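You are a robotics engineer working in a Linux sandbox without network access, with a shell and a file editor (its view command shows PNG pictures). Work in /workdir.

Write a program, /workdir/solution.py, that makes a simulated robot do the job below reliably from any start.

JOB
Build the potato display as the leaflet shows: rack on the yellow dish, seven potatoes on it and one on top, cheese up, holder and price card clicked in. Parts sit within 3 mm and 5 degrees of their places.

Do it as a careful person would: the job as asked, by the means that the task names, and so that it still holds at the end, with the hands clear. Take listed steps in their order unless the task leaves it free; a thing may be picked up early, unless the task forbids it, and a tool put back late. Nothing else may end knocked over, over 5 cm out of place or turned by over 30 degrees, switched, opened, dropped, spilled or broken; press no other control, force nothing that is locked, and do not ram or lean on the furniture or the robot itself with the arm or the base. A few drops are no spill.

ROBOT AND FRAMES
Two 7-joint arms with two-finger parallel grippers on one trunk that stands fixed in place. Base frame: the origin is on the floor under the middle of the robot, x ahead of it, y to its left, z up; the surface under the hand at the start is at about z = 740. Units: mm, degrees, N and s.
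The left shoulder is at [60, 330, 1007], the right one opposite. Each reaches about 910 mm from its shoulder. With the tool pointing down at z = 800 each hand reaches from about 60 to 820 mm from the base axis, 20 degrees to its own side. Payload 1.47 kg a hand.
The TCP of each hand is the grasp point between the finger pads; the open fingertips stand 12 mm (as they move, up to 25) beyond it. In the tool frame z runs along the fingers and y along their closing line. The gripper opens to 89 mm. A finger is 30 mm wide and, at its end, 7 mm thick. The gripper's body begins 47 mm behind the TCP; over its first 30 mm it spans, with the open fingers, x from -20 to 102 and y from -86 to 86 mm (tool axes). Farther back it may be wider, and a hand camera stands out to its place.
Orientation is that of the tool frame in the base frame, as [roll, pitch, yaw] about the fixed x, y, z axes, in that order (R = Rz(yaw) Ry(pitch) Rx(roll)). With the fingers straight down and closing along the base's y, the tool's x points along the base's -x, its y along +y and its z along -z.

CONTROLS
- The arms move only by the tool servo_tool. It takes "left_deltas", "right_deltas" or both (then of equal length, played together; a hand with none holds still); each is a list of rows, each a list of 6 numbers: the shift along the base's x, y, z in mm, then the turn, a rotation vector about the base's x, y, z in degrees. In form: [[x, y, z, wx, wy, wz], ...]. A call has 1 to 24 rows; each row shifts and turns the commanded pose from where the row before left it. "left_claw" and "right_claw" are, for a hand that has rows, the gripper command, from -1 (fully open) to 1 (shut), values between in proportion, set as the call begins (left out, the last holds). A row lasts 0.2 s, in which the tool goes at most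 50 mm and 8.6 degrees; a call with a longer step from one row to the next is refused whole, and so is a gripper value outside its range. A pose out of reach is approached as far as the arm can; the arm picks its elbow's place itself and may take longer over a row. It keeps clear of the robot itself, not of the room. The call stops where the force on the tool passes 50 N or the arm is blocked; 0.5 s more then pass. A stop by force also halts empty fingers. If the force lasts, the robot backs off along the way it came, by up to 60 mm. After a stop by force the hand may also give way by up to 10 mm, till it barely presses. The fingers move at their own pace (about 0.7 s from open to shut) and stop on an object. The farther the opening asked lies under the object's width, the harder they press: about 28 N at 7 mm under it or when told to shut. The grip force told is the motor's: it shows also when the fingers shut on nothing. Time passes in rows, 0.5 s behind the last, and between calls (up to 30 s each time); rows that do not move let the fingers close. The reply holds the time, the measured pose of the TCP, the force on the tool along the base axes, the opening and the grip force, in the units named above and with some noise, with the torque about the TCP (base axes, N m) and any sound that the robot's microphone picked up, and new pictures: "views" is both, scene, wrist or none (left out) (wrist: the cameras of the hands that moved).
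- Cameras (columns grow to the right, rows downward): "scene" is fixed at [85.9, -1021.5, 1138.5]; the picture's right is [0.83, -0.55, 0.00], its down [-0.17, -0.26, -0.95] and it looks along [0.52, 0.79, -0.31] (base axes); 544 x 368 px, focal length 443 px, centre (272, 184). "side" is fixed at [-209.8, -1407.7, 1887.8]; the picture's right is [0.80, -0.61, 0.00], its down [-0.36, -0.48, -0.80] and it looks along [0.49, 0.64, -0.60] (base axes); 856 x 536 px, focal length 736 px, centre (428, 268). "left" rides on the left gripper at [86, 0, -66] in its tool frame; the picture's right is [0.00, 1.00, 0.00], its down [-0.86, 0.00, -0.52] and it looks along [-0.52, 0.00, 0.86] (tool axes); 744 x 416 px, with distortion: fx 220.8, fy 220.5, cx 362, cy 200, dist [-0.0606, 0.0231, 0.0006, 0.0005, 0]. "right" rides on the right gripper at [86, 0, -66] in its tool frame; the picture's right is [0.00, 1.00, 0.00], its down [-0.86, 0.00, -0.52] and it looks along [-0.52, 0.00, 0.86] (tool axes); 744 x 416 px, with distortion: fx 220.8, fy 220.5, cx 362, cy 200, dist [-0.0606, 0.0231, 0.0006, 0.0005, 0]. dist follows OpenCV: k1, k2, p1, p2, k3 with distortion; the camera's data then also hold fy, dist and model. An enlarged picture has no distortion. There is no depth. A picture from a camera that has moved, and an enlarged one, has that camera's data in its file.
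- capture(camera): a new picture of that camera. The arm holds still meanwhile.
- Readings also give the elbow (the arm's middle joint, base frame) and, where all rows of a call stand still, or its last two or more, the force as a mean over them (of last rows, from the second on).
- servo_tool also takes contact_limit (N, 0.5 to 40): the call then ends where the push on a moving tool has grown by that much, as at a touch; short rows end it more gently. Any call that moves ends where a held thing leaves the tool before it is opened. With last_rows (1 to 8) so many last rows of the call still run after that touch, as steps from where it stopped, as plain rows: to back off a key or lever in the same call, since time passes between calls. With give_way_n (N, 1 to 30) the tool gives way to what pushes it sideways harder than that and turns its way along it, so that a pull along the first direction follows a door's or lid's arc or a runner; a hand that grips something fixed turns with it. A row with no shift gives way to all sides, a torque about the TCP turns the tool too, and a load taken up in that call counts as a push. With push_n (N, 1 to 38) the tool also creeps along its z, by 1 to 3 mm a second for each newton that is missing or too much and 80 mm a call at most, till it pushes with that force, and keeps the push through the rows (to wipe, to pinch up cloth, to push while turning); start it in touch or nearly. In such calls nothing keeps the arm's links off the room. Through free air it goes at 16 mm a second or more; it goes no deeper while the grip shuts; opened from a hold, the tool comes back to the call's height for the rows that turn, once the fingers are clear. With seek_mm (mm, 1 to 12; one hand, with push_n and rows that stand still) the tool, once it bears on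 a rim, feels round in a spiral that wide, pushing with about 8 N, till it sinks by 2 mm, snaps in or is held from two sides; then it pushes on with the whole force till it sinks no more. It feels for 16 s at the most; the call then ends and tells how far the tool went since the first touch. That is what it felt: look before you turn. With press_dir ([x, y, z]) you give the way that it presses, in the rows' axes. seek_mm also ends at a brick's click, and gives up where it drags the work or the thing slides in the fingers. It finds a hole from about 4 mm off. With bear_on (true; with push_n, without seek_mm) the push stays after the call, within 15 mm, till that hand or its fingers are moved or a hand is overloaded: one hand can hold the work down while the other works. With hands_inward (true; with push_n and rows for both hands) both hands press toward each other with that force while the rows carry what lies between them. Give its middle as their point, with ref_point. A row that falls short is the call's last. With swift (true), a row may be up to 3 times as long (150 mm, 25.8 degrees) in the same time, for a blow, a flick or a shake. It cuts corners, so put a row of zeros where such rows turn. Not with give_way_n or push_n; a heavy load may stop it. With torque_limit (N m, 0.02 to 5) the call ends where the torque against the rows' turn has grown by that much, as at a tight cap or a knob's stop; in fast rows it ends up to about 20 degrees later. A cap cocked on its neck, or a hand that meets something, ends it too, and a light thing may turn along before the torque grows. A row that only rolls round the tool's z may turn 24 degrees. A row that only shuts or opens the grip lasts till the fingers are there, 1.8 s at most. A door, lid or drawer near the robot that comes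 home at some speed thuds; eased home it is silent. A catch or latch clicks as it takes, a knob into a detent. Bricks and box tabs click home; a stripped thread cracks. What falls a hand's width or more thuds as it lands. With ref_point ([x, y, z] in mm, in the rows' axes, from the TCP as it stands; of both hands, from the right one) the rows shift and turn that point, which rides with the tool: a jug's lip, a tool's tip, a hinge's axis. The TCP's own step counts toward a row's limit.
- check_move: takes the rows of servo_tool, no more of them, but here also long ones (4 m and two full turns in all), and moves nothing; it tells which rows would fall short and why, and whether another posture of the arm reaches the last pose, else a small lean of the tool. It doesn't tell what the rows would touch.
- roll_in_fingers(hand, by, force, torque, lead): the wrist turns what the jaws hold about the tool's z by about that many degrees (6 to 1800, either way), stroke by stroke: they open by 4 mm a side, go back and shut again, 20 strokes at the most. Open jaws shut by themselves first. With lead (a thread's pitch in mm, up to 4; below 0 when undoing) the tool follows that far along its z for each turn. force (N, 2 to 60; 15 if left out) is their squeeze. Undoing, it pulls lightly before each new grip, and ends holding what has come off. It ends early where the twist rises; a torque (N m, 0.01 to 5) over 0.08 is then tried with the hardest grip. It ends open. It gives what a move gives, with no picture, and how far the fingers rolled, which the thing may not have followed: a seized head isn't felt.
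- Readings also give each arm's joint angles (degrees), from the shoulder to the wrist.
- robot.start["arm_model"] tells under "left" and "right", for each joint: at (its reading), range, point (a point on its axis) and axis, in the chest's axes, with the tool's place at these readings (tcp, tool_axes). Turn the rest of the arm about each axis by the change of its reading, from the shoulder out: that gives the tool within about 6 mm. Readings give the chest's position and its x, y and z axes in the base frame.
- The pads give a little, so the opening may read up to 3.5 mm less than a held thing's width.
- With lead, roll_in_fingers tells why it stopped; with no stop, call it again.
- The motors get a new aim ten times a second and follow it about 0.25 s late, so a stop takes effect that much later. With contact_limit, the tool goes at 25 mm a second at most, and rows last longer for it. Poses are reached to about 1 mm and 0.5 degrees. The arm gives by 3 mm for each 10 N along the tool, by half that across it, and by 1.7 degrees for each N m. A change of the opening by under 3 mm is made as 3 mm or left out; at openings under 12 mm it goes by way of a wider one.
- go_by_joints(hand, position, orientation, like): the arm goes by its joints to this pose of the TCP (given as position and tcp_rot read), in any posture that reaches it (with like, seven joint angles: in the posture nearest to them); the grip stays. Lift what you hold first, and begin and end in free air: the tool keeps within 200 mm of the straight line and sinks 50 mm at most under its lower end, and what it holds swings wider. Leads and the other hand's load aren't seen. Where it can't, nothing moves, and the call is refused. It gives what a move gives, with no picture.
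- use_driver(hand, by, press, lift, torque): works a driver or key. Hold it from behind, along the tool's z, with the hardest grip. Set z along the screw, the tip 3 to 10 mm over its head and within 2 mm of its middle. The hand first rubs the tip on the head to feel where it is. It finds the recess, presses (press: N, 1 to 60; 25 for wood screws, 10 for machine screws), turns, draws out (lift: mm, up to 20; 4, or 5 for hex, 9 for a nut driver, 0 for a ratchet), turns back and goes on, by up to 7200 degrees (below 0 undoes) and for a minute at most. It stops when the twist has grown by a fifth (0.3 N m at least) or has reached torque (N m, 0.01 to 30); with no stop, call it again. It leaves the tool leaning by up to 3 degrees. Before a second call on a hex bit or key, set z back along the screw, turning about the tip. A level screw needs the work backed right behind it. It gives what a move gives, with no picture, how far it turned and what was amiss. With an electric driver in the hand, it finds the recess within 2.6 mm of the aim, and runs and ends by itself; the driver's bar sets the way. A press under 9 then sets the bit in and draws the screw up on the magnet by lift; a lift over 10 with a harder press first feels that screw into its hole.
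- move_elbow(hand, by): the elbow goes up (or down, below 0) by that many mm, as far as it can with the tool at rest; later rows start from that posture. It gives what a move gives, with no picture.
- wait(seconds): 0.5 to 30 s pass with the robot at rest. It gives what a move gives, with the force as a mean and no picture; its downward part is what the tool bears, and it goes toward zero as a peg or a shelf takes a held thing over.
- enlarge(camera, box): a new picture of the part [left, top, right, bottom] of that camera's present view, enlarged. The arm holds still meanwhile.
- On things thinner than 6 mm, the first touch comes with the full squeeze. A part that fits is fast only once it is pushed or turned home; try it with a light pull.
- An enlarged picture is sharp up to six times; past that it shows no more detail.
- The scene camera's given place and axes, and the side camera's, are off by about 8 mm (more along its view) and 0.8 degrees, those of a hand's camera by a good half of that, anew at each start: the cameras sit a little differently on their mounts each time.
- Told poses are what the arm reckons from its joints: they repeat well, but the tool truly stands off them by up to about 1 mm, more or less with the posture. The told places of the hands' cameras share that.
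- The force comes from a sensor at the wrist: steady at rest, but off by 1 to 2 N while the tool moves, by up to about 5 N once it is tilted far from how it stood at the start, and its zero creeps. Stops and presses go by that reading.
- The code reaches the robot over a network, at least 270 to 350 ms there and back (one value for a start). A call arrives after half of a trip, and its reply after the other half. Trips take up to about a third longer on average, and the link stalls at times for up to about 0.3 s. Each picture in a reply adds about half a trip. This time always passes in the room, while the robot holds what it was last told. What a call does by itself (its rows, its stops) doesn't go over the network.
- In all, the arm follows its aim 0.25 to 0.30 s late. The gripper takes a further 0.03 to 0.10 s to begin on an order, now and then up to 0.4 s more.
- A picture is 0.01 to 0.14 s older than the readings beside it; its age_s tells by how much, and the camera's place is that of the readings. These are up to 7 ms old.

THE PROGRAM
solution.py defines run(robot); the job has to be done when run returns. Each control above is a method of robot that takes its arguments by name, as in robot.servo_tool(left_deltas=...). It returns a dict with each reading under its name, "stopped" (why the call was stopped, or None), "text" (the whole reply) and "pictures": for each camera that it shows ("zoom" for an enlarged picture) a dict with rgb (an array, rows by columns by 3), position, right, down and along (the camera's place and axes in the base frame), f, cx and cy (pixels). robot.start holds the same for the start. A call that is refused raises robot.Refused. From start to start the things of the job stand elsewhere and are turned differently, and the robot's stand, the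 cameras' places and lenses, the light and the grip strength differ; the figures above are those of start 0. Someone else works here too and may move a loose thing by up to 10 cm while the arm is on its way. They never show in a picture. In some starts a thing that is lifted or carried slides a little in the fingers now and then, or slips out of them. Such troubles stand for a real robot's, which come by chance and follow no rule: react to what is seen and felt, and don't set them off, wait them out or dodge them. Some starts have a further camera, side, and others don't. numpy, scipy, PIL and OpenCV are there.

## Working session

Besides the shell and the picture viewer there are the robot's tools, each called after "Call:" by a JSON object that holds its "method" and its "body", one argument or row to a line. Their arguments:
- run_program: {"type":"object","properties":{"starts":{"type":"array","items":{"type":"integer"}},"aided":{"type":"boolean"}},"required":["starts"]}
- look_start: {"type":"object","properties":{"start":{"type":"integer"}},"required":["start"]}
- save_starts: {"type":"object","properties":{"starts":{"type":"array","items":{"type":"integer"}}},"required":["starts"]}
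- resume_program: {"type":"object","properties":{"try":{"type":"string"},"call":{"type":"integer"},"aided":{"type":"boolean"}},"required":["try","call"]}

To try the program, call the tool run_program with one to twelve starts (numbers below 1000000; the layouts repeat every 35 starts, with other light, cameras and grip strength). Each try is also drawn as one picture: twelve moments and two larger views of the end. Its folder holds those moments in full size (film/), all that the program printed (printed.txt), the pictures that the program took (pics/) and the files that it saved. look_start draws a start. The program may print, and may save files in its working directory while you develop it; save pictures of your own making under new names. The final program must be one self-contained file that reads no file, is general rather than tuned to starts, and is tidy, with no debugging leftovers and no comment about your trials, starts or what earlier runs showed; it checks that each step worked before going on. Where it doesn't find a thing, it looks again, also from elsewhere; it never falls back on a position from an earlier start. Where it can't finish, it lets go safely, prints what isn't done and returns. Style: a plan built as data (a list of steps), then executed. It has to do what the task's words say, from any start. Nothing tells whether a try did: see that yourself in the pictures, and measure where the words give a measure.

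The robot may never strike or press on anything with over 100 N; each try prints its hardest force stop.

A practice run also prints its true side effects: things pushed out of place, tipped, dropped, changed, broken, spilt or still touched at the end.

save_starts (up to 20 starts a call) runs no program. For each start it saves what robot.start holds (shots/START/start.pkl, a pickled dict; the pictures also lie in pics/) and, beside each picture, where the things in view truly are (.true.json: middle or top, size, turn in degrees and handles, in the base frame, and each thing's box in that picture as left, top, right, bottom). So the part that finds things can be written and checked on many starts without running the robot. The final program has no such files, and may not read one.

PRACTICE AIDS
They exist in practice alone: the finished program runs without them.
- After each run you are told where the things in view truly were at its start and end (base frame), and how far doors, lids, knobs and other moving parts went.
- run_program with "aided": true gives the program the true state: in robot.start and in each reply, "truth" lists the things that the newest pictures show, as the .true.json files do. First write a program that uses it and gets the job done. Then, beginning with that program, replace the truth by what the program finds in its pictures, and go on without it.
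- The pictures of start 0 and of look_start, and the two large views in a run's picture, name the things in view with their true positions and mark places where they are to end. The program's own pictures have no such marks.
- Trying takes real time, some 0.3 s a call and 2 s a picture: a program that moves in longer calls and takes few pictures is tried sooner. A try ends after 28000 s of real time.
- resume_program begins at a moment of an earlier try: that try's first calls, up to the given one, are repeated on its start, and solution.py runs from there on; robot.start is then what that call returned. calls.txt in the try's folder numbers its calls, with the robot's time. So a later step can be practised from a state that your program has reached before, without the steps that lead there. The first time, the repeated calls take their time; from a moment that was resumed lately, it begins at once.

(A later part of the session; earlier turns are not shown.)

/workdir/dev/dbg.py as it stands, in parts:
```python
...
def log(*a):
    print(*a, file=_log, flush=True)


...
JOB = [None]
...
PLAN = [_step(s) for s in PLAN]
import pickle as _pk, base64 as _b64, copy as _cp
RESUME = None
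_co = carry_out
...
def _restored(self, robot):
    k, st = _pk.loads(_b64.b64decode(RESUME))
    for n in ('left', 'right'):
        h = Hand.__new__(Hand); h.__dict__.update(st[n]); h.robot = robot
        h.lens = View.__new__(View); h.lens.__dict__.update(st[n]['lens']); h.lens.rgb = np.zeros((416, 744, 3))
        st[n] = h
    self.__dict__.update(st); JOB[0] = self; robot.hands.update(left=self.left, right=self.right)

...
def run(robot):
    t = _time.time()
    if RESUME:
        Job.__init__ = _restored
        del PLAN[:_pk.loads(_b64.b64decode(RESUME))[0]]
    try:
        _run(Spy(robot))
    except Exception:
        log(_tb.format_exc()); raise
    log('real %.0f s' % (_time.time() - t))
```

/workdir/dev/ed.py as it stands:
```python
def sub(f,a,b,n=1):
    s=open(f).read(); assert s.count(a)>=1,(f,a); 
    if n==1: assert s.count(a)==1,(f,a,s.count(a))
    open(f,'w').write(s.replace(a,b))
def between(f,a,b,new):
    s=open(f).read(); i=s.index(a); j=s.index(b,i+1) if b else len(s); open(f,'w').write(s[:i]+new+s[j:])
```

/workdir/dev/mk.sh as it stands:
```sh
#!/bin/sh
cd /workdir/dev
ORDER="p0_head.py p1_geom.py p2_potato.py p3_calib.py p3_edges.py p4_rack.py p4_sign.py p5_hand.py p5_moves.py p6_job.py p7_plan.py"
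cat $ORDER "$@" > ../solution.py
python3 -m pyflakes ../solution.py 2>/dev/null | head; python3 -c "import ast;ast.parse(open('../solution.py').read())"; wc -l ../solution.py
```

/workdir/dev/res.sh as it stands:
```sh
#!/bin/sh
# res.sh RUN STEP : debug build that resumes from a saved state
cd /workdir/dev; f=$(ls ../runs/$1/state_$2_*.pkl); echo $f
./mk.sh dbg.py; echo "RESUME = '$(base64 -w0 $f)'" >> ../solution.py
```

Call:
{"method": "run_program", "body": {
  "starts": [2,5,6,12],
  "aided": true
}}

```text
start 2: the program crashed; ended at 219 s after 149 calls; force stops 0; side effects: none; picture: runs/015_start2/film.png
truly, at the start (base frame, mm): square yellow dish middle [684.0, -232.0, 776.0], turned -93.0 degrees; potato rack middle [586.0, -555.0, 765.0], turned 159.0 degrees; cheese potato middle [521.0, -10.0, 764.0], turned -178.0 degrees; cheese potato middle [523.0, 76.0, 764.0], turned 175.0 degrees; cheese potato middle [522.0, 159.0, 764.0], turned 0.0 degrees; cheese potato middle [620.0, -11.0, 764.0], turned 179.0 degrees; cheese potato middle [619.0, 71.0, 764.0], turned -5.0 degrees; cheese potato middle [622.0, 161.0, 764.0], turned -176.0 degrees; cheese potato middle [716.0, -16.0, 764.0], turned 3.0 degrees; cheese potato middle [719.0, 73.0, 764.0], turned 177.0 degrees; card holder middle [857.0, -487.0, 811.0], turned -102.0 degrees; cheese potato price card middle [834.0, -600.0, 781.0], turned -102.0 degrees; dark baking tray middle [620.0, 73.0, 746.0], turned -91.0 degrees; uncapped kale pouch middle [607.0, 350.0, 806.0], turned -87.0 degrees; uncapped kale pouch middle [677.0, 350.0, 806.0], turned -92.0 degrees; uncapped kale pouch middle [747.0, 350.0, 806.0], turned -89.0 degrees
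truly, at the end (base frame, mm): square yellow dish middle [637.0, -229.0, 776.0], turned -93.0 degrees; potato rack middle [638.0, -228.0, 820.0], turned -93.0 degrees; cheese potato middle [521.0, -10.0, 764.0], turned -178.0 degrees; cheese potato middle [523.0, 76.0, 764.0], turned 175.0 degrees; cheese potato middle [522.0, 159.0, 764.0], turned 0.0 degrees; cheese potato middle [620.0, -11.0, 764.0], turned 179.0 degrees; cheese potato middle [619.0, 71.0, 764.0], turned -5.0 degrees; cheese potato middle [622.0, 161.0, 764.0], turned -176.0 degrees; cheese potato middle [716.0, -16.0, 764.0], turned 3.0 degrees; cheese potato middle [719.0, 73.0, 764.0], turned 177.0 degrees; card holder middle [857.0, -487.0, 811.0], turned -102.0 degrees; cheese potato price card middle [834.0, -600.0, 781.0], turned -102.0 degrees; dark baking tray middle [620.0, 73.0, 746.0], turned -91.0 degrees; uncapped kale pouch middle [607.0, 350.0, 806.0], turned -87.0 degrees; uncapped kale pouch middle [677.0, 350.0, 806.0], turned -92.0 degrees; uncapped kale pouch middle [747.0, 350.0, 806.0], turned -89.0 degrees
truly, parts that move: pizza box inner wall turns from 90 (shut) to 0 (open) degrees: 0 at the start, 0 to 0 on the way, 0 at the end; pizza box wall top turns from 90 (shut) to 0 (open) degrees: -0 at the start, -0 to -0 on the way, -0 at the end
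Traceback (most recent call last):
AttributeError: 'tuple' object has no attribute 'ndim'

During handling of the above exception, another exception occurred:

Traceback (most recent call last):
  File "solution.py", line 1729, in run
    _run(Spy(robot))
    ~~~~^^^^^^^^^^^^
  File "solution.py", line 1535, in run
    if (undone and not step.tidying) or not carry_out(job, step, troubles):
                                            ~~~~~~~~~^^^^^^^^^^^^^^^^^^^^^
  File "solution.py", line 1711, in carry_out
    return _co(job, step, troubles)
  File "solution.py", line 1522, in carry_out
    step.action(job, *step.details)
    ~~~~~~~~~~~^^^^^^^^^^^^^^^^^^^^
  File "solution.py", line 1623, in g
    return f(*a, **k)
  File "solution.py", line 1691, in act
    return s.action(*a)
           ~~~~~~~~^^^^
  File "solution.py", line 1243, in set_potato
    self.fetch_potato(name)
    ~~~~~~~~~~~~~~~~~^^^^^^
  File "solution.py", line 1623, in g
    return f(*a, **k)
  File "solution.py", line 1232, in fetch_potato
    potato, others, grip = need(next(choices, None), 'no potato is to be had')
                           ~~~~^^^^^^^^^^^^^^^^^^^^^^^^^^^^^^^^^^^^^^^^^^^^^^^
  File "solution.py", line 1676, in need
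    return _need(value, complaint)
  File "solution.py", line 632, in need
    if value is None or (np.ndim(value) == 0 and not value):
                         ~~~~~~~^^^^^^^
ValueError: setting an array element with a sequence. The requested array has an inhomogeneous shape after 1 dimensions. The detected shape was (3,) + inhomogeneous part.

start 5: the program crashed; ended at 166 s after 107 calls; force stops 0; side effects: none; picture: runs/015_start5/film.png
truly, at the start (base frame, mm): square yellow dish middle [607.0, -158.0, 776.0], turned -85.0 degrees; potato rack middle [537.0, -483.0, 765.0], turned 26.0 degrees; cheese potato middle [449.0, 87.0, 764.0], turned 177.0 degrees; cheese potato middle [457.0, 173.0, 764.0], turned 170.0 degrees; cheese potato middle [463.0, 255.0, 764.0], turned -5.0 degrees; cheese potato middle [546.0, 77.0, 764.0], turned 174.0 degrees; cheese potato middle [552.0, 160.0, 764.0], turned -10.0 degrees; cheese potato middle [563.0, 249.0, 764.0], turned 179.0 degrees; cheese potato middle [641.0, 65.0, 764.0], turned -2.0 degrees; cheese potato middle [652.0, 153.0, 764.0], turned 172.0 degrees; card holder middle [802.0, -420.0, 811.0], turned -65.0 degrees; cheese potato price card middle [850.0, -524.0, 781.0], turned -65.0 degrees; dark baking tray middle [553.0, 162.0, 746.0], turned -96.0 degrees; uncapped kale pouch middle [557.0, 400.0, 806.0], turned -87.0 degrees; uncapped kale pouch middle [627.0, 400.0, 806.0], turned -92.0 degrees; uncapped kale pouch middle [697.0, 400.0, 806.0], turned -89.0 degrees
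truly, at the end (base frame, mm): square yellow dish middle [607.0, -158.0, 776.0], turned -85.0 degrees; potato rack middle [607.0, -158.0, 820.0], turned -85.0 degrees; cheese potato middle [449.0, 87.0, 764.0], turned 177.0 degrees; cheese potato middle [457.0, 173.0, 764.0], turned 170.0 degrees; cheese potato middle [463.0, 255.0, 764.0], turned -5.0 degrees; cheese potato middle [546.0, 77.0, 764.0], turned 174.0 degrees; cheese potato middle [552.0, 160.0, 764.0], turned -10.0 degrees; cheese potato middle [563.0, 249.0, 764.0], turned 179.0 degrees; cheese potato middle [641.0, 65.0, 764.0], turned -2.0 degrees; cheese potato middle [652.0, 153.0, 764.0], turned 172.0 degrees; card holder middle [802.0, -420.0, 811.0], turned -65.0 degrees; cheese potato price card middle [850.0, -524.0, 781.0], turned -65.0 degrees; dark baking tray middle [553.0, 162.0, 746.0], turned -96.0 degrees; uncapped kale pouch middle [557.0, 400.0, 806.0], turned -87.0 degrees; uncapped kale pouch middle [627.0, 400.0, 806.0], turned -92.0 degrees; uncapped kale pouch middle [697.0, 400.0, 806.0], turned -89.0 degrees
Traceback (most recent call last):
AttributeError: 'tuple' object has no attribute 'ndim'

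During handling of the above exception, another exception occurred:

Traceback (most recent call last):
  File "solution.py", line 1729, in run
    _run(Spy(robot))
    ~~~~^^^^^^^^^^^^
  File "solution.py", line 1535, in run
    if (undone and not step.tidying) or not carry_out(job, step, troubles):
                                            ~~~~~~~~~^^^^^^^^^^^^^^^^^^^^^
  File "solution.py", line 1711, in carry_out
    return _co(job, step, troubles)
  File "solution.py", line 1522, in carry_out
    step.action(job, *step.details)
    ~~~~~~~~~~~^^^^^^^^^^^^^^^^^^^^
  File "solution.py", line 1623, in g
    return f(*a, **k)
  File "solution.py", line 1691, in act
    return s.action(*a)
           ~~~~~~~~^^^^
  File "solution.py", line 1243, in set_potato
    self.fetch_potato(name)
    ~~~~~~~~~~~~~~~~~^^^^^^
  File "solution.py", line 1623, in g
    return f(*a, **k)
  File "solution.py", line 1232, in fetch_potato
    potato, others, grip = need(next(choices, None), 'no potato is to be had')
                           ~~~~^^^^^^^^^^^^^^^^^^^^^^^^^^^^^^^^^^^^^^^^^^^^^^^
  File "solution.py", line 1676, in need
    return _need(value, complaint)
  File "solution.py", line 632, in need
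    if value is None or (np.ndim(value) == 0 and not value):
                         ~~~~~~~^^^^^^^
ValueError: setting an array element with a sequence. The requested array has an inhomogeneous shape after 1 dimensions. The detected shape was (3,) + inhomogeneous part.

start 6: the program crashed; ended at 163 s after 108 calls; force stops 0; side effects: none; picture: runs/015_start6/film.png
truly, at the start (base frame, mm): square yellow dish middle [555.0, -167.0, 776.0], turned 70.0 degrees; potato rack middle [568.0, -481.0, 765.0], turned -91.0 degrees; cheese potato middle [526.0, 79.0, 764.0], turned -175.0 degrees; cheese potato middle [523.0, 165.0, 764.0], turned 178.0 degrees; cheese potato middle [517.0, 248.0, 764.0], turned 3.0 degrees; cheese potato middle [624.0, 83.0, 764.0], turned -178.0 degrees; cheese potato middle [619.0, 166.0, 764.0], turned -2.0 degrees; cheese potato middle [617.0, 255.0, 764.0], turned -173.0 degrees; cheese potato middle [720.0, 84.0, 764.0], turned 6.0 degrees; cheese potato middle [719.0, 173.0, 764.0], turned -180.0 degrees; card holder middle [861.0, -382.0, 811.0], turned -85.0 degrees; cheese potato price card middle [872.0, -497.0, 781.0], turned -85.0 degrees; uncapped kale pouch middle [607.0, 400.0, 806.0], turned -87.0 degrees; dark baking tray middle [620.0, 167.0, 746.0], turned -88.0 degrees; uncapped kale pouch middle [677.0, 400.0, 806.0], turned -92.0 degrees; uncapped carrot pouch middle [607.0, 520.0, 806.0], turned -93.0 degrees
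truly, at the end (base frame, mm): square yellow dish middle [555.0, -167.0, 776.0], turned 70.0 degrees; potato rack middle [554.0, -166.0, 820.0], turned -110.0 degrees; cheese potato middle [526.0, 79.0, 764.0], turned -175.0 degrees; cheese potato middle [523.0, 165.0, 764.0], turned 178.0 degrees; cheese potato middle [517.0, 248.0, 764.0], turned 3.0 degrees; cheese potato middle [624.0, 83.0, 764.0], turned -178.0 degrees; cheese potato middle [619.0, 166.0, 764.0], turned -2.0 degrees; cheese potato middle [617.0, 255.0, 764.0], turned -173.0 degrees; cheese potato middle [720.0, 84.0, 764.0], turned 6.0 degrees; cheese potato middle [719.0, 173.0, 764.0], turned -180.0 degrees; card holder middle [861.0, -382.0, 811.0], turned -85.0 degrees; cheese potato price card middle [872.0, -497.0, 781.0], turned -85.0 degrees; dark baking tray middle [620.0, 167.0, 746.0], turned -88.0 degrees; uncapped kale pouch middle [607.0, 400.0, 806.0], turned -87.0 degrees; uncapped kale pouch middle [677.0, 400.0, 806.0], turned -92.0 degrees; uncapped kale pouch middle [747.0, 400.0, 806.0], turned -89.0 degrees
truly, parts that move: pizza box inner wall turns from 90 (shut) to 0 (open) degrees: 0 at the start, 0 to 0 on the way, 0 at the end; pizza box wall top turns from 90 (shut) to 0 (open) degrees: -0 at the start, -0 to -0 on the way, -0 at the end; pizza box front wall turns from 90 (shut) to 0 (open) degrees: -0 at the start, -0 to -0 on the way, -0 at the end; pizza box left front ear turns from 90 (shut) to 0 (open) degrees: -0 at the start, -0 to -0 on the way, -0 at the end
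Traceback (most recent call last):
AttributeError: 'tuple' object has no attribute 'ndim'

During handling of the above exception, another exception occurred:

Traceback (most recent call last):
  File "solution.py", line 1729, in run
    _run(Spy(robot))
    ~~~~^^^^^^^^^^^^
  File "solution.py", line 1535, in run
    if (undone and not step.tidying) or not carry_out(job, step, troubles):
                                            ~~~~~~~~~^^^^^^^^^^^^^^^^^^^^^
  File "solution.py", line 1711, in carry_out
    return _co(job, step, troubles)
  File "solution.py", line 1522, in carry_out
    step.action(job, *step.details)
    ~~~~~~~~~~~^^^^^^^^^^^^^^^^^^^^
  File "solution.py", line 1623, in g
    return f(*a, **k)
  File "solution.py", line 1691, in act
    return s.action(*a)
           ~~~~~~~~^^^^
  File "solution.py", line 1243, in set_potato
    self.fetch_potato(name)
    ~~~~~~~~~~~~~~~~~^^^^^^
  File "solution.py", line 1623, in g
    return f(*a, **k)
  File "solution.py", line 1232, in fetch_potato
    potato, others, grip = need(next(choices, None), 'no potato is to be had')
                           ~~~~^^^^^^^^^^^^^^^^^^^^^^^^^^^^^^^^^^^^^^^^^^^^^^^
  File "solution.py", line 1676, in need
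    return _need(value, complaint)
  File "solution.py", line 632, in need
    if value is None or (np.ndim(value) == 0 and not value):
                         ~~~~~~~^^^^^^^
ValueError: setting an array element with a sequence. The requested array has an inhomogeneous shape after 1 dimensions. The detected shape was (3,) + inhomogeneous part.

start 12: the program crashed; ended at 202 s after 138 calls; force stops 0; side effects: none; picture: runs/015_start12/film.png
truly, at the start (base frame, mm): square yellow dish middle [469.0, -177.0, 776.0], turned 8.0 degrees; potato rack middle [445.0, -517.0, 765.0], turned -108.0 degrees; cheese potato middle [520.0, 58.0, 764.0], turned -176.0 degrees; cheese potato middle [518.0, 144.0, 764.0], turned 177.0 degrees; cheese potato middle [514.0, 226.0, 764.0], turned 2.0 degrees; cheese potato middle [618.0, 60.0, 764.0], turned -179.0 degrees; cheese potato middle [614.0, 142.0, 764.0], turned -3.0 degrees; cheese potato middle [614.0, 232.0, 764.0], turned -174.0 degrees; cheese potato middle [714.0, 58.0, 764.0], turned 5.0 degrees; cheese potato middle [714.0, 148.0, 764.0], turned 179.0 degrees; card holder middle [751.0, -326.0, 811.0], turned -78.0 degrees; cheese potato price card middle [776.0, -438.0, 781.0], turned -78.0 degrees; dark baking tray middle [615.0, 144.0, 746.0], turned -89.0 degrees; uncapped kale pouch middle [557.0, 400.0, 806.0], turned -87.0 degrees; uncapped kale pouch middle [627.0, 400.0, 806.0], turned -92.0 degrees; uncapped kale pouch middle [697.0, 400.0, 806.0], turned -89.0 degrees
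truly, at the end (base frame, mm): square yellow dish middle [469.0, -177.0, 776.0], turned 8.0 degrees; potato rack middle [470.0, -176.0, 820.0], turned -82.0 degrees; cheese potato middle [520.0, 58.0, 764.0], turned -176.0 degrees; cheese potato middle [518.0, 144.0, 764.0], turned 177.0 degrees; cheese potato middle [514.0, 226.0, 764.0], turned 2.0 degrees; cheese potato middle [618.0, 60.0, 764.0], turned -179.0 degrees; cheese potato middle [614.0, 142.0, 764.0], turned -3.0 degrees; cheese potato middle [614.0, 232.0, 764.0], turned -174.0 degrees; cheese potato middle [714.0, 58.0, 764.0], turned 5.0 degrees; cheese potato middle [714.0, 148.0, 764.0], turned 179.0 degrees; card holder middle [751.0, -326.0, 811.0], turned -78.0 degrees; cheese potato price card middle [776.0, -438.0, 781.0], turned -78.0 degrees; dark baking tray middle [615.0, 144.0, 746.0], turned -89.0 degrees; uncapped kale pouch middle [557.0, 400.0, 806.0], turned -87.0 degrees; uncapped kale pouch middle [627.0, 400.0, 806.0], turned -92.0 degrees; uncapped kale pouch middle [697.0, 400.0, 806.0], turned -89.0 degrees
truly, parts that move: pizza box inner wall turns from 90 (shut) to 0 (open) degrees: 0 at the start, 0 to 0 on the way, 0 at the end; pizza box wall top turns from 90 (shut) to 0 (open) degrees: -0 at the start, -0 to -0 on the way, -0 at the end; pizza box right front ear turns from 90 (shut) to 0 (open) degrees: -0 at the start, -0 to -0 on the way, -0 at the end; pizza box front wall turns from 90 (shut) to 0 (open) degrees: -0 at the start, -0 to -0 on the way, -0 at the end
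Traceback (most recent call last):
AttributeError: 'tuple' object has no attribute 'ndim'

During handling of the above exception, another exception occurred:

Traceback (most recent call last):
  File "solution.py", line 1729, in run
    _run(Spy(robot))
    ~~~~^^^^^^^^^^^^
  File "solution.py", line 1535, in run
    if (undone and not step.tidying) or not carry_out(job, step, troubles):
                                            ~~~~~~~~~^^^^^^^^^^^^^^^^^^^^^
  File "solution.py", line 1711, in carry_out
    return _co(job, step, troubles)
  File "solution.py", line 1522, in carry_out
    step.action(job, *step.details)
    ~~~~~~~~~~~^^^^^^^^^^^^^^^^^^^^
  File "solution.py", line 1623, in g
    return f(*a, **k)
  File "solution.py", line 1691, in act
    return s.action(*a)
           ~~~~~~~~^^^^
  File "solution.py", line 1243, in set_potato
    self.fetch_potato(name)
    ~~~~~~~~~~~~~~~~~^^^^^^
  File "solution.py", line 1623, in g
    return f(*a, **k)
  File "solution.py", line 1232, in fetch_potato
    potato, others, grip = need(next(choices, None), 'no potato is to be had')
                           ~~~~^^^^^^^^^^^^^^^^^^^^^^^^^^^^^^^^^^^^^^^^^^^^^^^
  File "solution.py", line 1676, in need
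    return _need(value, complaint)
  File "solution.py", line 632, in need
    if value is None or (np.ndim(value) == 0 and not value):
                         ~~~~~~~^^^^^^^
ValueError: setting an array element with a sequence. The requested array has an inhomogeneous shape after 1 dimensions. The detected shape was (3,) + inhomogeneous part.
```

```bash
cd /workdir/dev; python3 - <<'E'
from ed import *
sub('p5_hand.py',"if value is None or (np.ndim(value) == 0 and not value):","if value is None or value is False or value is np.False_:")
sub('dbg.py',"log(_tb.format_exc()); raise","log(_tb.format_exc()); print('CRASH', _tb.format_exc()[-300:])")
sub('dbg.py',"self.__dict__.update(st); JOB[0] = self","self.__dict__.update(st); self.__dict__.update(EXTRA); JOB[0] = self")
sub('dbg.py',"RESUME = None","RESUME = None; EXTRA = {}; KEEP = 99")
sub('dbg.py',"        del PLAN[:_pk.loads(_b64.b64decode(RESUME))[0]]\n","        del PLAN[:_pk.loads(_b64.b64decode(RESUME))[0]]\n        del PLAN[KEEP:]\n")
E
./res.sh 013_start2 17; echo "EXTRA = dict(tray=level(616,72,785), filled=set(LOWER_PLACES), ruled_out=[])" >> ../solution.py
```

```text
../runs/013_start2/state_17_call536.pkl
1733 ../solution.py
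```

Call:
{"method": "resume_program", "body": {
  "try": "013_start2",
  "call": 536,
  "aided": true
}}

```text
start 2: the program ran to its end; ended at 1186 s after 277 calls; force stops 0; side effects: none; picture: runs/016_start2/film.png
truly, at the start (base frame, mm): square yellow dish middle [684.0, -232.0, 776.0], turned -93.0 degrees; potato rack middle [586.0, -555.0, 765.0], turned 159.0 degrees; cheese potato middle [521.0, -10.0, 764.0], turned -178.0 degrees; cheese potato middle [523.0, 76.0, 764.0], turned 175.0 degrees; cheese potato middle [522.0, 159.0, 764.0], turned 0.0 degrees; cheese potato middle [620.0, -11.0, 764.0], turned 179.0 degrees; cheese potato middle [619.0, 71.0, 764.0], turned -5.0 degrees; cheese potato middle [622.0, 161.0, 764.0], turned -176.0 degrees; cheese potato middle [716.0, -16.0, 764.0], turned 3.0 degrees; cheese potato middle [719.0, 73.0, 764.0], turned 177.0 degrees; card holder middle [857.0, -487.0, 811.0], turned -102.0 degrees; cheese potato price card middle [834.0, -600.0, 781.0], turned -102.0 degrees; dark baking tray middle [620.0, 73.0, 746.0], turned -91.0 degrees; uncapped kale pouch middle [607.0, 350.0, 806.0], turned -87.0 degrees; uncapped kale pouch middle [677.0, 350.0, 806.0], turned -92.0 degrees; uncapped kale pouch middle [747.0, 350.0, 806.0], turned -89.0 degrees
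truly, at the end (base frame, mm): square yellow dish middle [683.0, -230.0, 776.0], turned -93.0 degrees; potato rack middle [683.0, -229.0, 820.0], turned -94.0 degrees; cheese potato middle [749.0, -280.0, 835.0], turned -94.0 degrees; cheese potato middle [754.0, -184.0, 835.0], turned -94.0 degrees; cheese potato middle [681.0, -227.0, 874.0], turned -94.0 degrees; cheese potato middle [677.0, -305.0, 835.0], turned -94.0 degrees; cheese potato middle [681.0, -229.0, 835.0], turned -93.0 degrees; cheese potato middle [609.0, -272.0, 835.0], turned -93.0 degrees; cheese potato middle [687.0, -151.0, 835.0], turned -93.0 degrees; cheese potato middle [614.0, -175.0, 835.0], turned -94.0 degrees; card holder middle [791.0, -235.0, 881.0], turned -93.0 degrees; cheese potato price card middle [836.0, -598.0, 781.0], turned -102.0 degrees; uncapped kale pouch middle [607.0, 350.0, 806.0], turned -87.0 degrees; uncapped carrot pouch middle [607.0, 470.0, 806.0], turned -93.0 degrees; uncapped kale pouch middle [677.0, 350.0, 806.0], turned -92.0 degrees; uncapped carrot pouch middle [677.0, 470.0, 806.0], turned -88.0 degrees
truly, parts that move: pizza box inner wall turns from 90 (shut) to 0 (open) degrees: 0 at the start, 0 to 0 on the way, 0 at the end; pizza box wall top turns from 90 (shut) to 0 (open) degrees: -0 at the start, -0 to -0 on the way, -0 at the end
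holder clicked in: the holder is not seen in the block
holder clicked in: the holder is not seen in the block
holder clicked in: the holder is not seen in the block
holder clicked in: the holder is not seen in the block
holder clicked in: the holder is not seen in the block
Not done: holder clicked in; price card clicked in
```

```bash
cd /workdir/runs/016_start2; cut -c1-180 log.txt | grep -v finddish | head -70
```

```text
ACT potato on top #0 0s R [-99, -40, 86, 98, 43, 77, -18] [140, -156, 1235]
    joints #2 762s right [-14, -25, -1, 125, 3, 70, -16] [440.3, -420.7, 1079.5] None
    002_fetchpotato_lz see_potato None 0 T(701 -279 835 yaw -94 tilt 0)
    003_fallenpotato_lz see_potato None 0 T(701 -279 835 yaw -94 tilt 0)
    004_fallenpotato_lz see_potato None 0 T(701 -279 835 yaw -94 tilt 0)
    005_fallenpotato_lz see_potato None 0 T(701 -279 835 yaw -94 tilt 0)
    006_fallenpotato_lz see_potato (529.9 147.2 773.4 yaw -1.2 tilt 73.0) 29 T(524 167 765 yaw 8 tilt 73)
    GRIP (529.9 147.2 773.4 yaw -1.2 tilt 73.0) right (0, -10, 86)
    joints #23 803s left [0, -34, -10, 132, -4, 72, -8] [401.9, 399.8, 1079.5] None
    007_takepotato_rz see_potato (529.3 148.7 773.2 yaw -1.1 tilt 73.2) 34 T(524 167 765 yaw 8 tilt 73)
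    009_fetchpotato_lz see_potato (514.7 -4.2 783.5 yaw 76.5 tilt 0.2) 39 T(516 -3 764 yaw 76 tilt 0)
    GRIP (514.7 -4.2 783.5 yaw 76.5 tilt 0.2) right (0, 0, 65)
    010_takepotato_rz see_potato (514.7 -2.0 784.8 yaw 76.5 tilt 0.1) 37 T(516 -3 764 yaw 76 tilt 0)
    011_setpotato_rw see_rack (636.1 -228.1 815.3 yaw -94.0 tilt 0.3) 0.83 T(636 -228 820 yaw -94 tilt 0)
    012_setpotato_rz see_potato (636.1 -227.6 942.3 yaw -94.0 tilt 0.2) 32 T(635 -226 921 yaw -94 tilt 0)
    in hand potato [0.7, -0.4, 0.4, -0.1, 0.0, 0.0]
    014_potatosits_rz see_potato (635.9 -227.4 895.1 yaw -94.0 tilt 0.3) 39 T(634 -226 874 yaw -94 tilt 0)
    OFF potatosits [-0.7, -0.1, -0.6, -0.2, -0.2, 0.1] True
DONE potato on top #79 892s
    016_findblock_rz see_block (846.1 -543.8 768.0 yaw -102.1 tilt 0.0) 0.67 T(846 -544 754 yaw -102 tilt 0)
ACT block within reach #85 900s R [24, 25, -53, 100, 46, 44, -50] [215, -308, 1260]
    016_findblock_rz see_outline (856.2 -487.7 746.0 yaw -101.8 tilt 0.0) 0.83 
    017_takeholder_rw see_outline (855.7 -486.8 746.0 yaw -101.9 tilt 0.0) 0.71 
    018_findblock_rz see_block (785.0 -520.6 768.0 yaw -122.7 tilt 0.0) 0.64 T(785 -519 754 yaw -123 tilt 0)
ACT block within reach #99 925s R [30, 28, -60, 95, 39, 57, -42] [221, -291, 1254]
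    018_findblock_rz see_outline (817.1 -471.0 746.0 yaw -121.7 tilt 0.0) 0.99 
    019_takeholder_rw see_outline (816.9 -470.6 746.0 yaw -121.6 tilt 0.0) 0.60 
    020_findblock_rz see_block (784.7 -519.9 768.0 yaw -122.6 tilt 0.0) 0.61 T(785 -518 754 yaw -123 tilt 0)
ACT block within reach #113 947s R [29, 28, -60, 95, 40, 57, -42] [221, -292, 1254]
    020_findblock_rz see_outline (819.1 -469.5 746.0 yaw -124.6 tilt 0.0) 0.90 
    021_takeholder_rw see_outline (818.7 -469.9 746.0 yaw -124.4 tilt 0.0) 0.63 
    022_findblock_rz see_block (785.4 -517.8 768.0 yaw -124.2 tilt 0.0) 0.62 T(786 -516 754 yaw -125 tilt 0)
DONE block within reach #127 971s
ACT holder clicked in #127 971s R [30, 28, -61, 95, 40, 57, -42] [222, -290, 1253]
    joints #132 983s right [-14, -25, -1, 126, 3, 70, -15] [439.6, -420.3, 1079.4] None
    024_findblock_rz see_block (785.8 -517.7 768.0 yaw -124.3 tilt 0.0) 0.69 T(786 -516 754 yaw -125 tilt 0)
    024_findblock_rz see_outline (822.9 -468.2 746.0 yaw -125.5 tilt 0.0) 0.91 
    025_takeholder_rw see_outline (821.6 -470.0 746.0 yaw -125.4 tilt 0.0) 0.67 
    027_lineupholder_rz see_outline (703.7 -282.2 874.4 yaw -94.1 tilt 1.5) 0.78 
    in hand holder [0.4, -3.4, 0.4, -1.3, 0.0, 0.1]
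    028_lineupholder_rw see_rack (635.2 -228.3 815.0 yaw -94.0 tilt 0.4) 0.45 T(636 -228 820 yaw -94 tilt 0)
    028_lineupholder_rw see_outline (742.7 -234.5 846.2 yaw -94.0 tilt 0.3) 0.72 
    ! #160 clickin 1024s r [736.9, -234.7, 901.1] [-1.0, -0.9, 8.6] 12.1 [16, 28, -8, 103, -10, 19, 23] heard: snap
    030_holdersits_rz see_outline None 0.15 
ACT holder clicked in #169 1036s R [16, 6, -5, 101, -2, 64, 12] [139, -312, 1294]
    032_findblock_rz see_block (786.4 -516.6 768.0 yaw -124.3 tilt 0.0) 0.78 T(787 -515 754 yaw -125 tilt 0)
    032_findblock_rz see_outline None 0.18 
  TROUBLE #175 ['x', 'setholder', 'takeholder'] the holder is not seen in the block
    034_holdersits_rz see_outline None 0.09 
ACT holder clicked in #184 1055s R [15, 5, -4, 101, -2, 63, 12] [138, -313, 1294]
    036_findblock_rz see_block (786.6 -517.0 768.0 yaw -124.4 tilt 0.0) 0.73 T(787 -515 754 yaw -125 tilt 0)
    036_findblock_rz see_outline None 0.20 
  TROUBLE #190 ['x', 'setholder', 'takeholder'] the holder is not seen in the block
    038_holdersits_rz see_outline None 0.05 
ACT holder clicked in #199 1072s R [14, 6, -2, 100, -2, 64, 12] [140, -312, 1293]
    040_findblock_rz see_block (786.8 -516.5 768.0 yaw -124.4 tilt 0.0) 0.73 T(787 -515 754 yaw -125 tilt 0)
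    040_findblock_rz see_outline None 0.19 
  TROUBLE #205 ['x', 'setholder', 'takeholder'] the holder is not seen in the block
    042_holdersits_rz see_outline None 0.05 
ACT holder clicked in #214 1090s R [16, 6, -5, 101, -2, 64, 12] [139, -312, 1294]
    044_findblock_rz see_block (786.9 -516.7 768.0 yaw -124.5 tilt 0.0) 0.73 T(787 -515 754 yaw -125 tilt 0)
    044_findblock_rz see_outline None 0.21 
  TROUBLE #220 ['x', 'setholder', 'takeholder'] the holder is not seen in the block
    046_holdersits_rz see_outline None 0.00 
ACT holder clicked in #229 1108s R [15, 6, -4, 101, -2, 64, 12] [140, -312, 1293]
    048_findblock_rz see_block (786.7 -516.9 768.0 yaw -124.4 tilt 0.0) 0.72 T(787 -515 754 yaw -125 tilt 0)
    048_findblock_rz see_outline None 0.21 
  TROUBLE #235 ['x', 'setholder', 'takeholder'] the holder is not seen in the block
    050_holdersits_rz see_outline None 0.00 
    051_findblock_rz see_block (786.8 -516.7 768.0 yaw -124.4 tilt 0.0) 0.73 T(787 -515 754 yaw -125 tilt 0)
```

```bash
cd /workdir/dev; ls -la; cat mk.sh; wc -l p*.py dbg.py
```

```text
total 1964
drwxr-xr-x 2 agent agent    4096 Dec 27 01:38 .
drwxr-xr-x 7 agent agent    4096 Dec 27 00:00 ..
-rw-r--r-- 1 agent agent    1428 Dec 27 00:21 align.py
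-rw-r--r-- 1 agent agent    4018 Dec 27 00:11 base0.py
-rw-r--r-- 1 agent agent    3460 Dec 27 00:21 bundle.npz
-rw-r--r-- 1 agent agent    3235 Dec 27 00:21 bundle.py
-rw-r--r-- 1 agent agent    8206 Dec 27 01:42 dbg.py
-rw-r--r-- 1 agent agent    1184 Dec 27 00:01 e1.py
-rw-r--r-- 1 agent agent    1390 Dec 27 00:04 e2.py
-rw-r--r-- 1 agent agent    1160 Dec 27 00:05 e3.py
-rw-r--r-- 1 agent agent     857 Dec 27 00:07 e4.py
-rw-r--r-- 1 agent agent    2040 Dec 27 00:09 e5.py
-rw-r--r-- 1 agent agent    1753 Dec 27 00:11 e6.py
-rw-r--r-- 1 agent agent    3317 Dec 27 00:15 e7.py
-rw-r--r-- 1 agent agent    2910 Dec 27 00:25 e8.py
-rw-r--r-- 1 agent agent     290 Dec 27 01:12 ed.py
-rw-r--r-- 1 agent agent     732 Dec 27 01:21 hist.py
-rw-r--r-- 1 agent agent    1027 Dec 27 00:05 kin.py
-rw-r--r-- 1 agent agent    2600 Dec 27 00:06 leaf.py
-rw-r--r-- 1 agent agent     200 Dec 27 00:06 leafH0.npy
-rw-r--r-- 1 agent agent 1725769 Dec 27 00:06 leaf_rect.png
-rw-r--r-- 1 agent agent    2111 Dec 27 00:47 lib.py
-rwxr-xr-x 1 agent agent     334 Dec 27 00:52 mk.sh
-rw-r--r-- 1 agent agent    2336 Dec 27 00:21 model.npy
-rw-r--r-- 1 agent agent    4332 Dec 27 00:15 motion0.py
-rw-r--r-- 1 agent agent    2497 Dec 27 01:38 p0_head.py
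-rw-r--r-- 1 agent agent    4061 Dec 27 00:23 p1_geom.py
-rw-r--r-- 1 agent agent    4906 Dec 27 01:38 p2_potato.py
-rw-r--r-- 1 agent agent     635 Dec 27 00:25 p3_calib.py
-rw-r--r-- 1 agent agent    6592 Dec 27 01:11 p3_edges.py
-rw-r--r-- 1 agent agent    6436 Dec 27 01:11 p4_rack.py
-rw-r--r-- 1 agent agent    3093 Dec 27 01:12 p4_sign.py
-rw-r--r-- 1 agent agent    9450 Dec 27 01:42 p5_hand.py
-rw-r--r-- 1 agent agent    3623 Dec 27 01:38 p5_moves.py
-rw-r--r-- 1 agent agent   30997 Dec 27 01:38 p6_job.py
-rw-r--r-- 1 agent agent    2155 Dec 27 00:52 p7_plan.py
-rw-r--r-- 1 agent agent    1130 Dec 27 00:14 reach.py
-rw-r--r-- 1 agent agent    1070 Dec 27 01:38 rep.py
-rwxr-xr-x 1 agent agent     203 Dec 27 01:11 res.sh
-rw-r--r-- 1 agent agent     950 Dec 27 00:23 specks.txt
-rw-r--r-- 1 agent agent    1265 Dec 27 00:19 spk.py
-rw-r--r-- 1 agent agent     675 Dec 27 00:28 t2.py
-rw-r--r-- 1 agent agent     945 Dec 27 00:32 t3.py
-rw-r--r-- 1 agent agent     430 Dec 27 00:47 t4.py
-rw-r--r-- 1 agent agent    1398 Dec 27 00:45 t5.py
-rw-r--r-- 1 agent agent     517 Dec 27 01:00 t6.py
-rw-r--r-- 1 agent agent     299 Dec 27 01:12 t7.py
-rw-r--r-- 1 agent agent     338 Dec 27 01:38 t8.py
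-rw-r--r-- 1 agent agent    2126 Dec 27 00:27 t_geo.py
-rw-r--r-- 1 agent agent    1386 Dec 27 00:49 t_plan.py
-rw-r--r-- 1 agent agent     771 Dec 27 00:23 t_pot.py
-rw-r--r-- 1 agent agent    1059 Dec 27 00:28 t_rack.py
-rw-r--r-- 1 agent agent     989 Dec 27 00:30 t_rack2.py
-rw-r--r-- 1 agent agent    1499 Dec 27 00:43 t_sign.py
-rw-r--r-- 1 agent agent    2150 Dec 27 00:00 util.py
#!/bin/sh
cd /workdir/dev
ORDER="p0_head.py p1_geom.py p2_potato.py p3_calib.py p3_edges.py p4_rack.py p4_sign.py p5_hand.py p5_moves.py p6_job.py p7_plan.py"
cat $ORDER "$@" > ../solution.py
python3 -m pyflakes ../solution.py 2>/dev/null | head; python3 -c "import ast;ast.parse(open('../solution.py').read())"; wc -l ../solution.py
   52 p0_head.py
  108 p1_geom.py
  102 p2_potato.py
   12 p3_calib.py
  148 p3_edges.py
  124 p4_rack.py
   75 p4_sign.py
  204 p5_hand.py
   76 p5_moves.py
  589 p6_job.py
   47 p7_plan.py
  196 dbg.py
 1733 total
```

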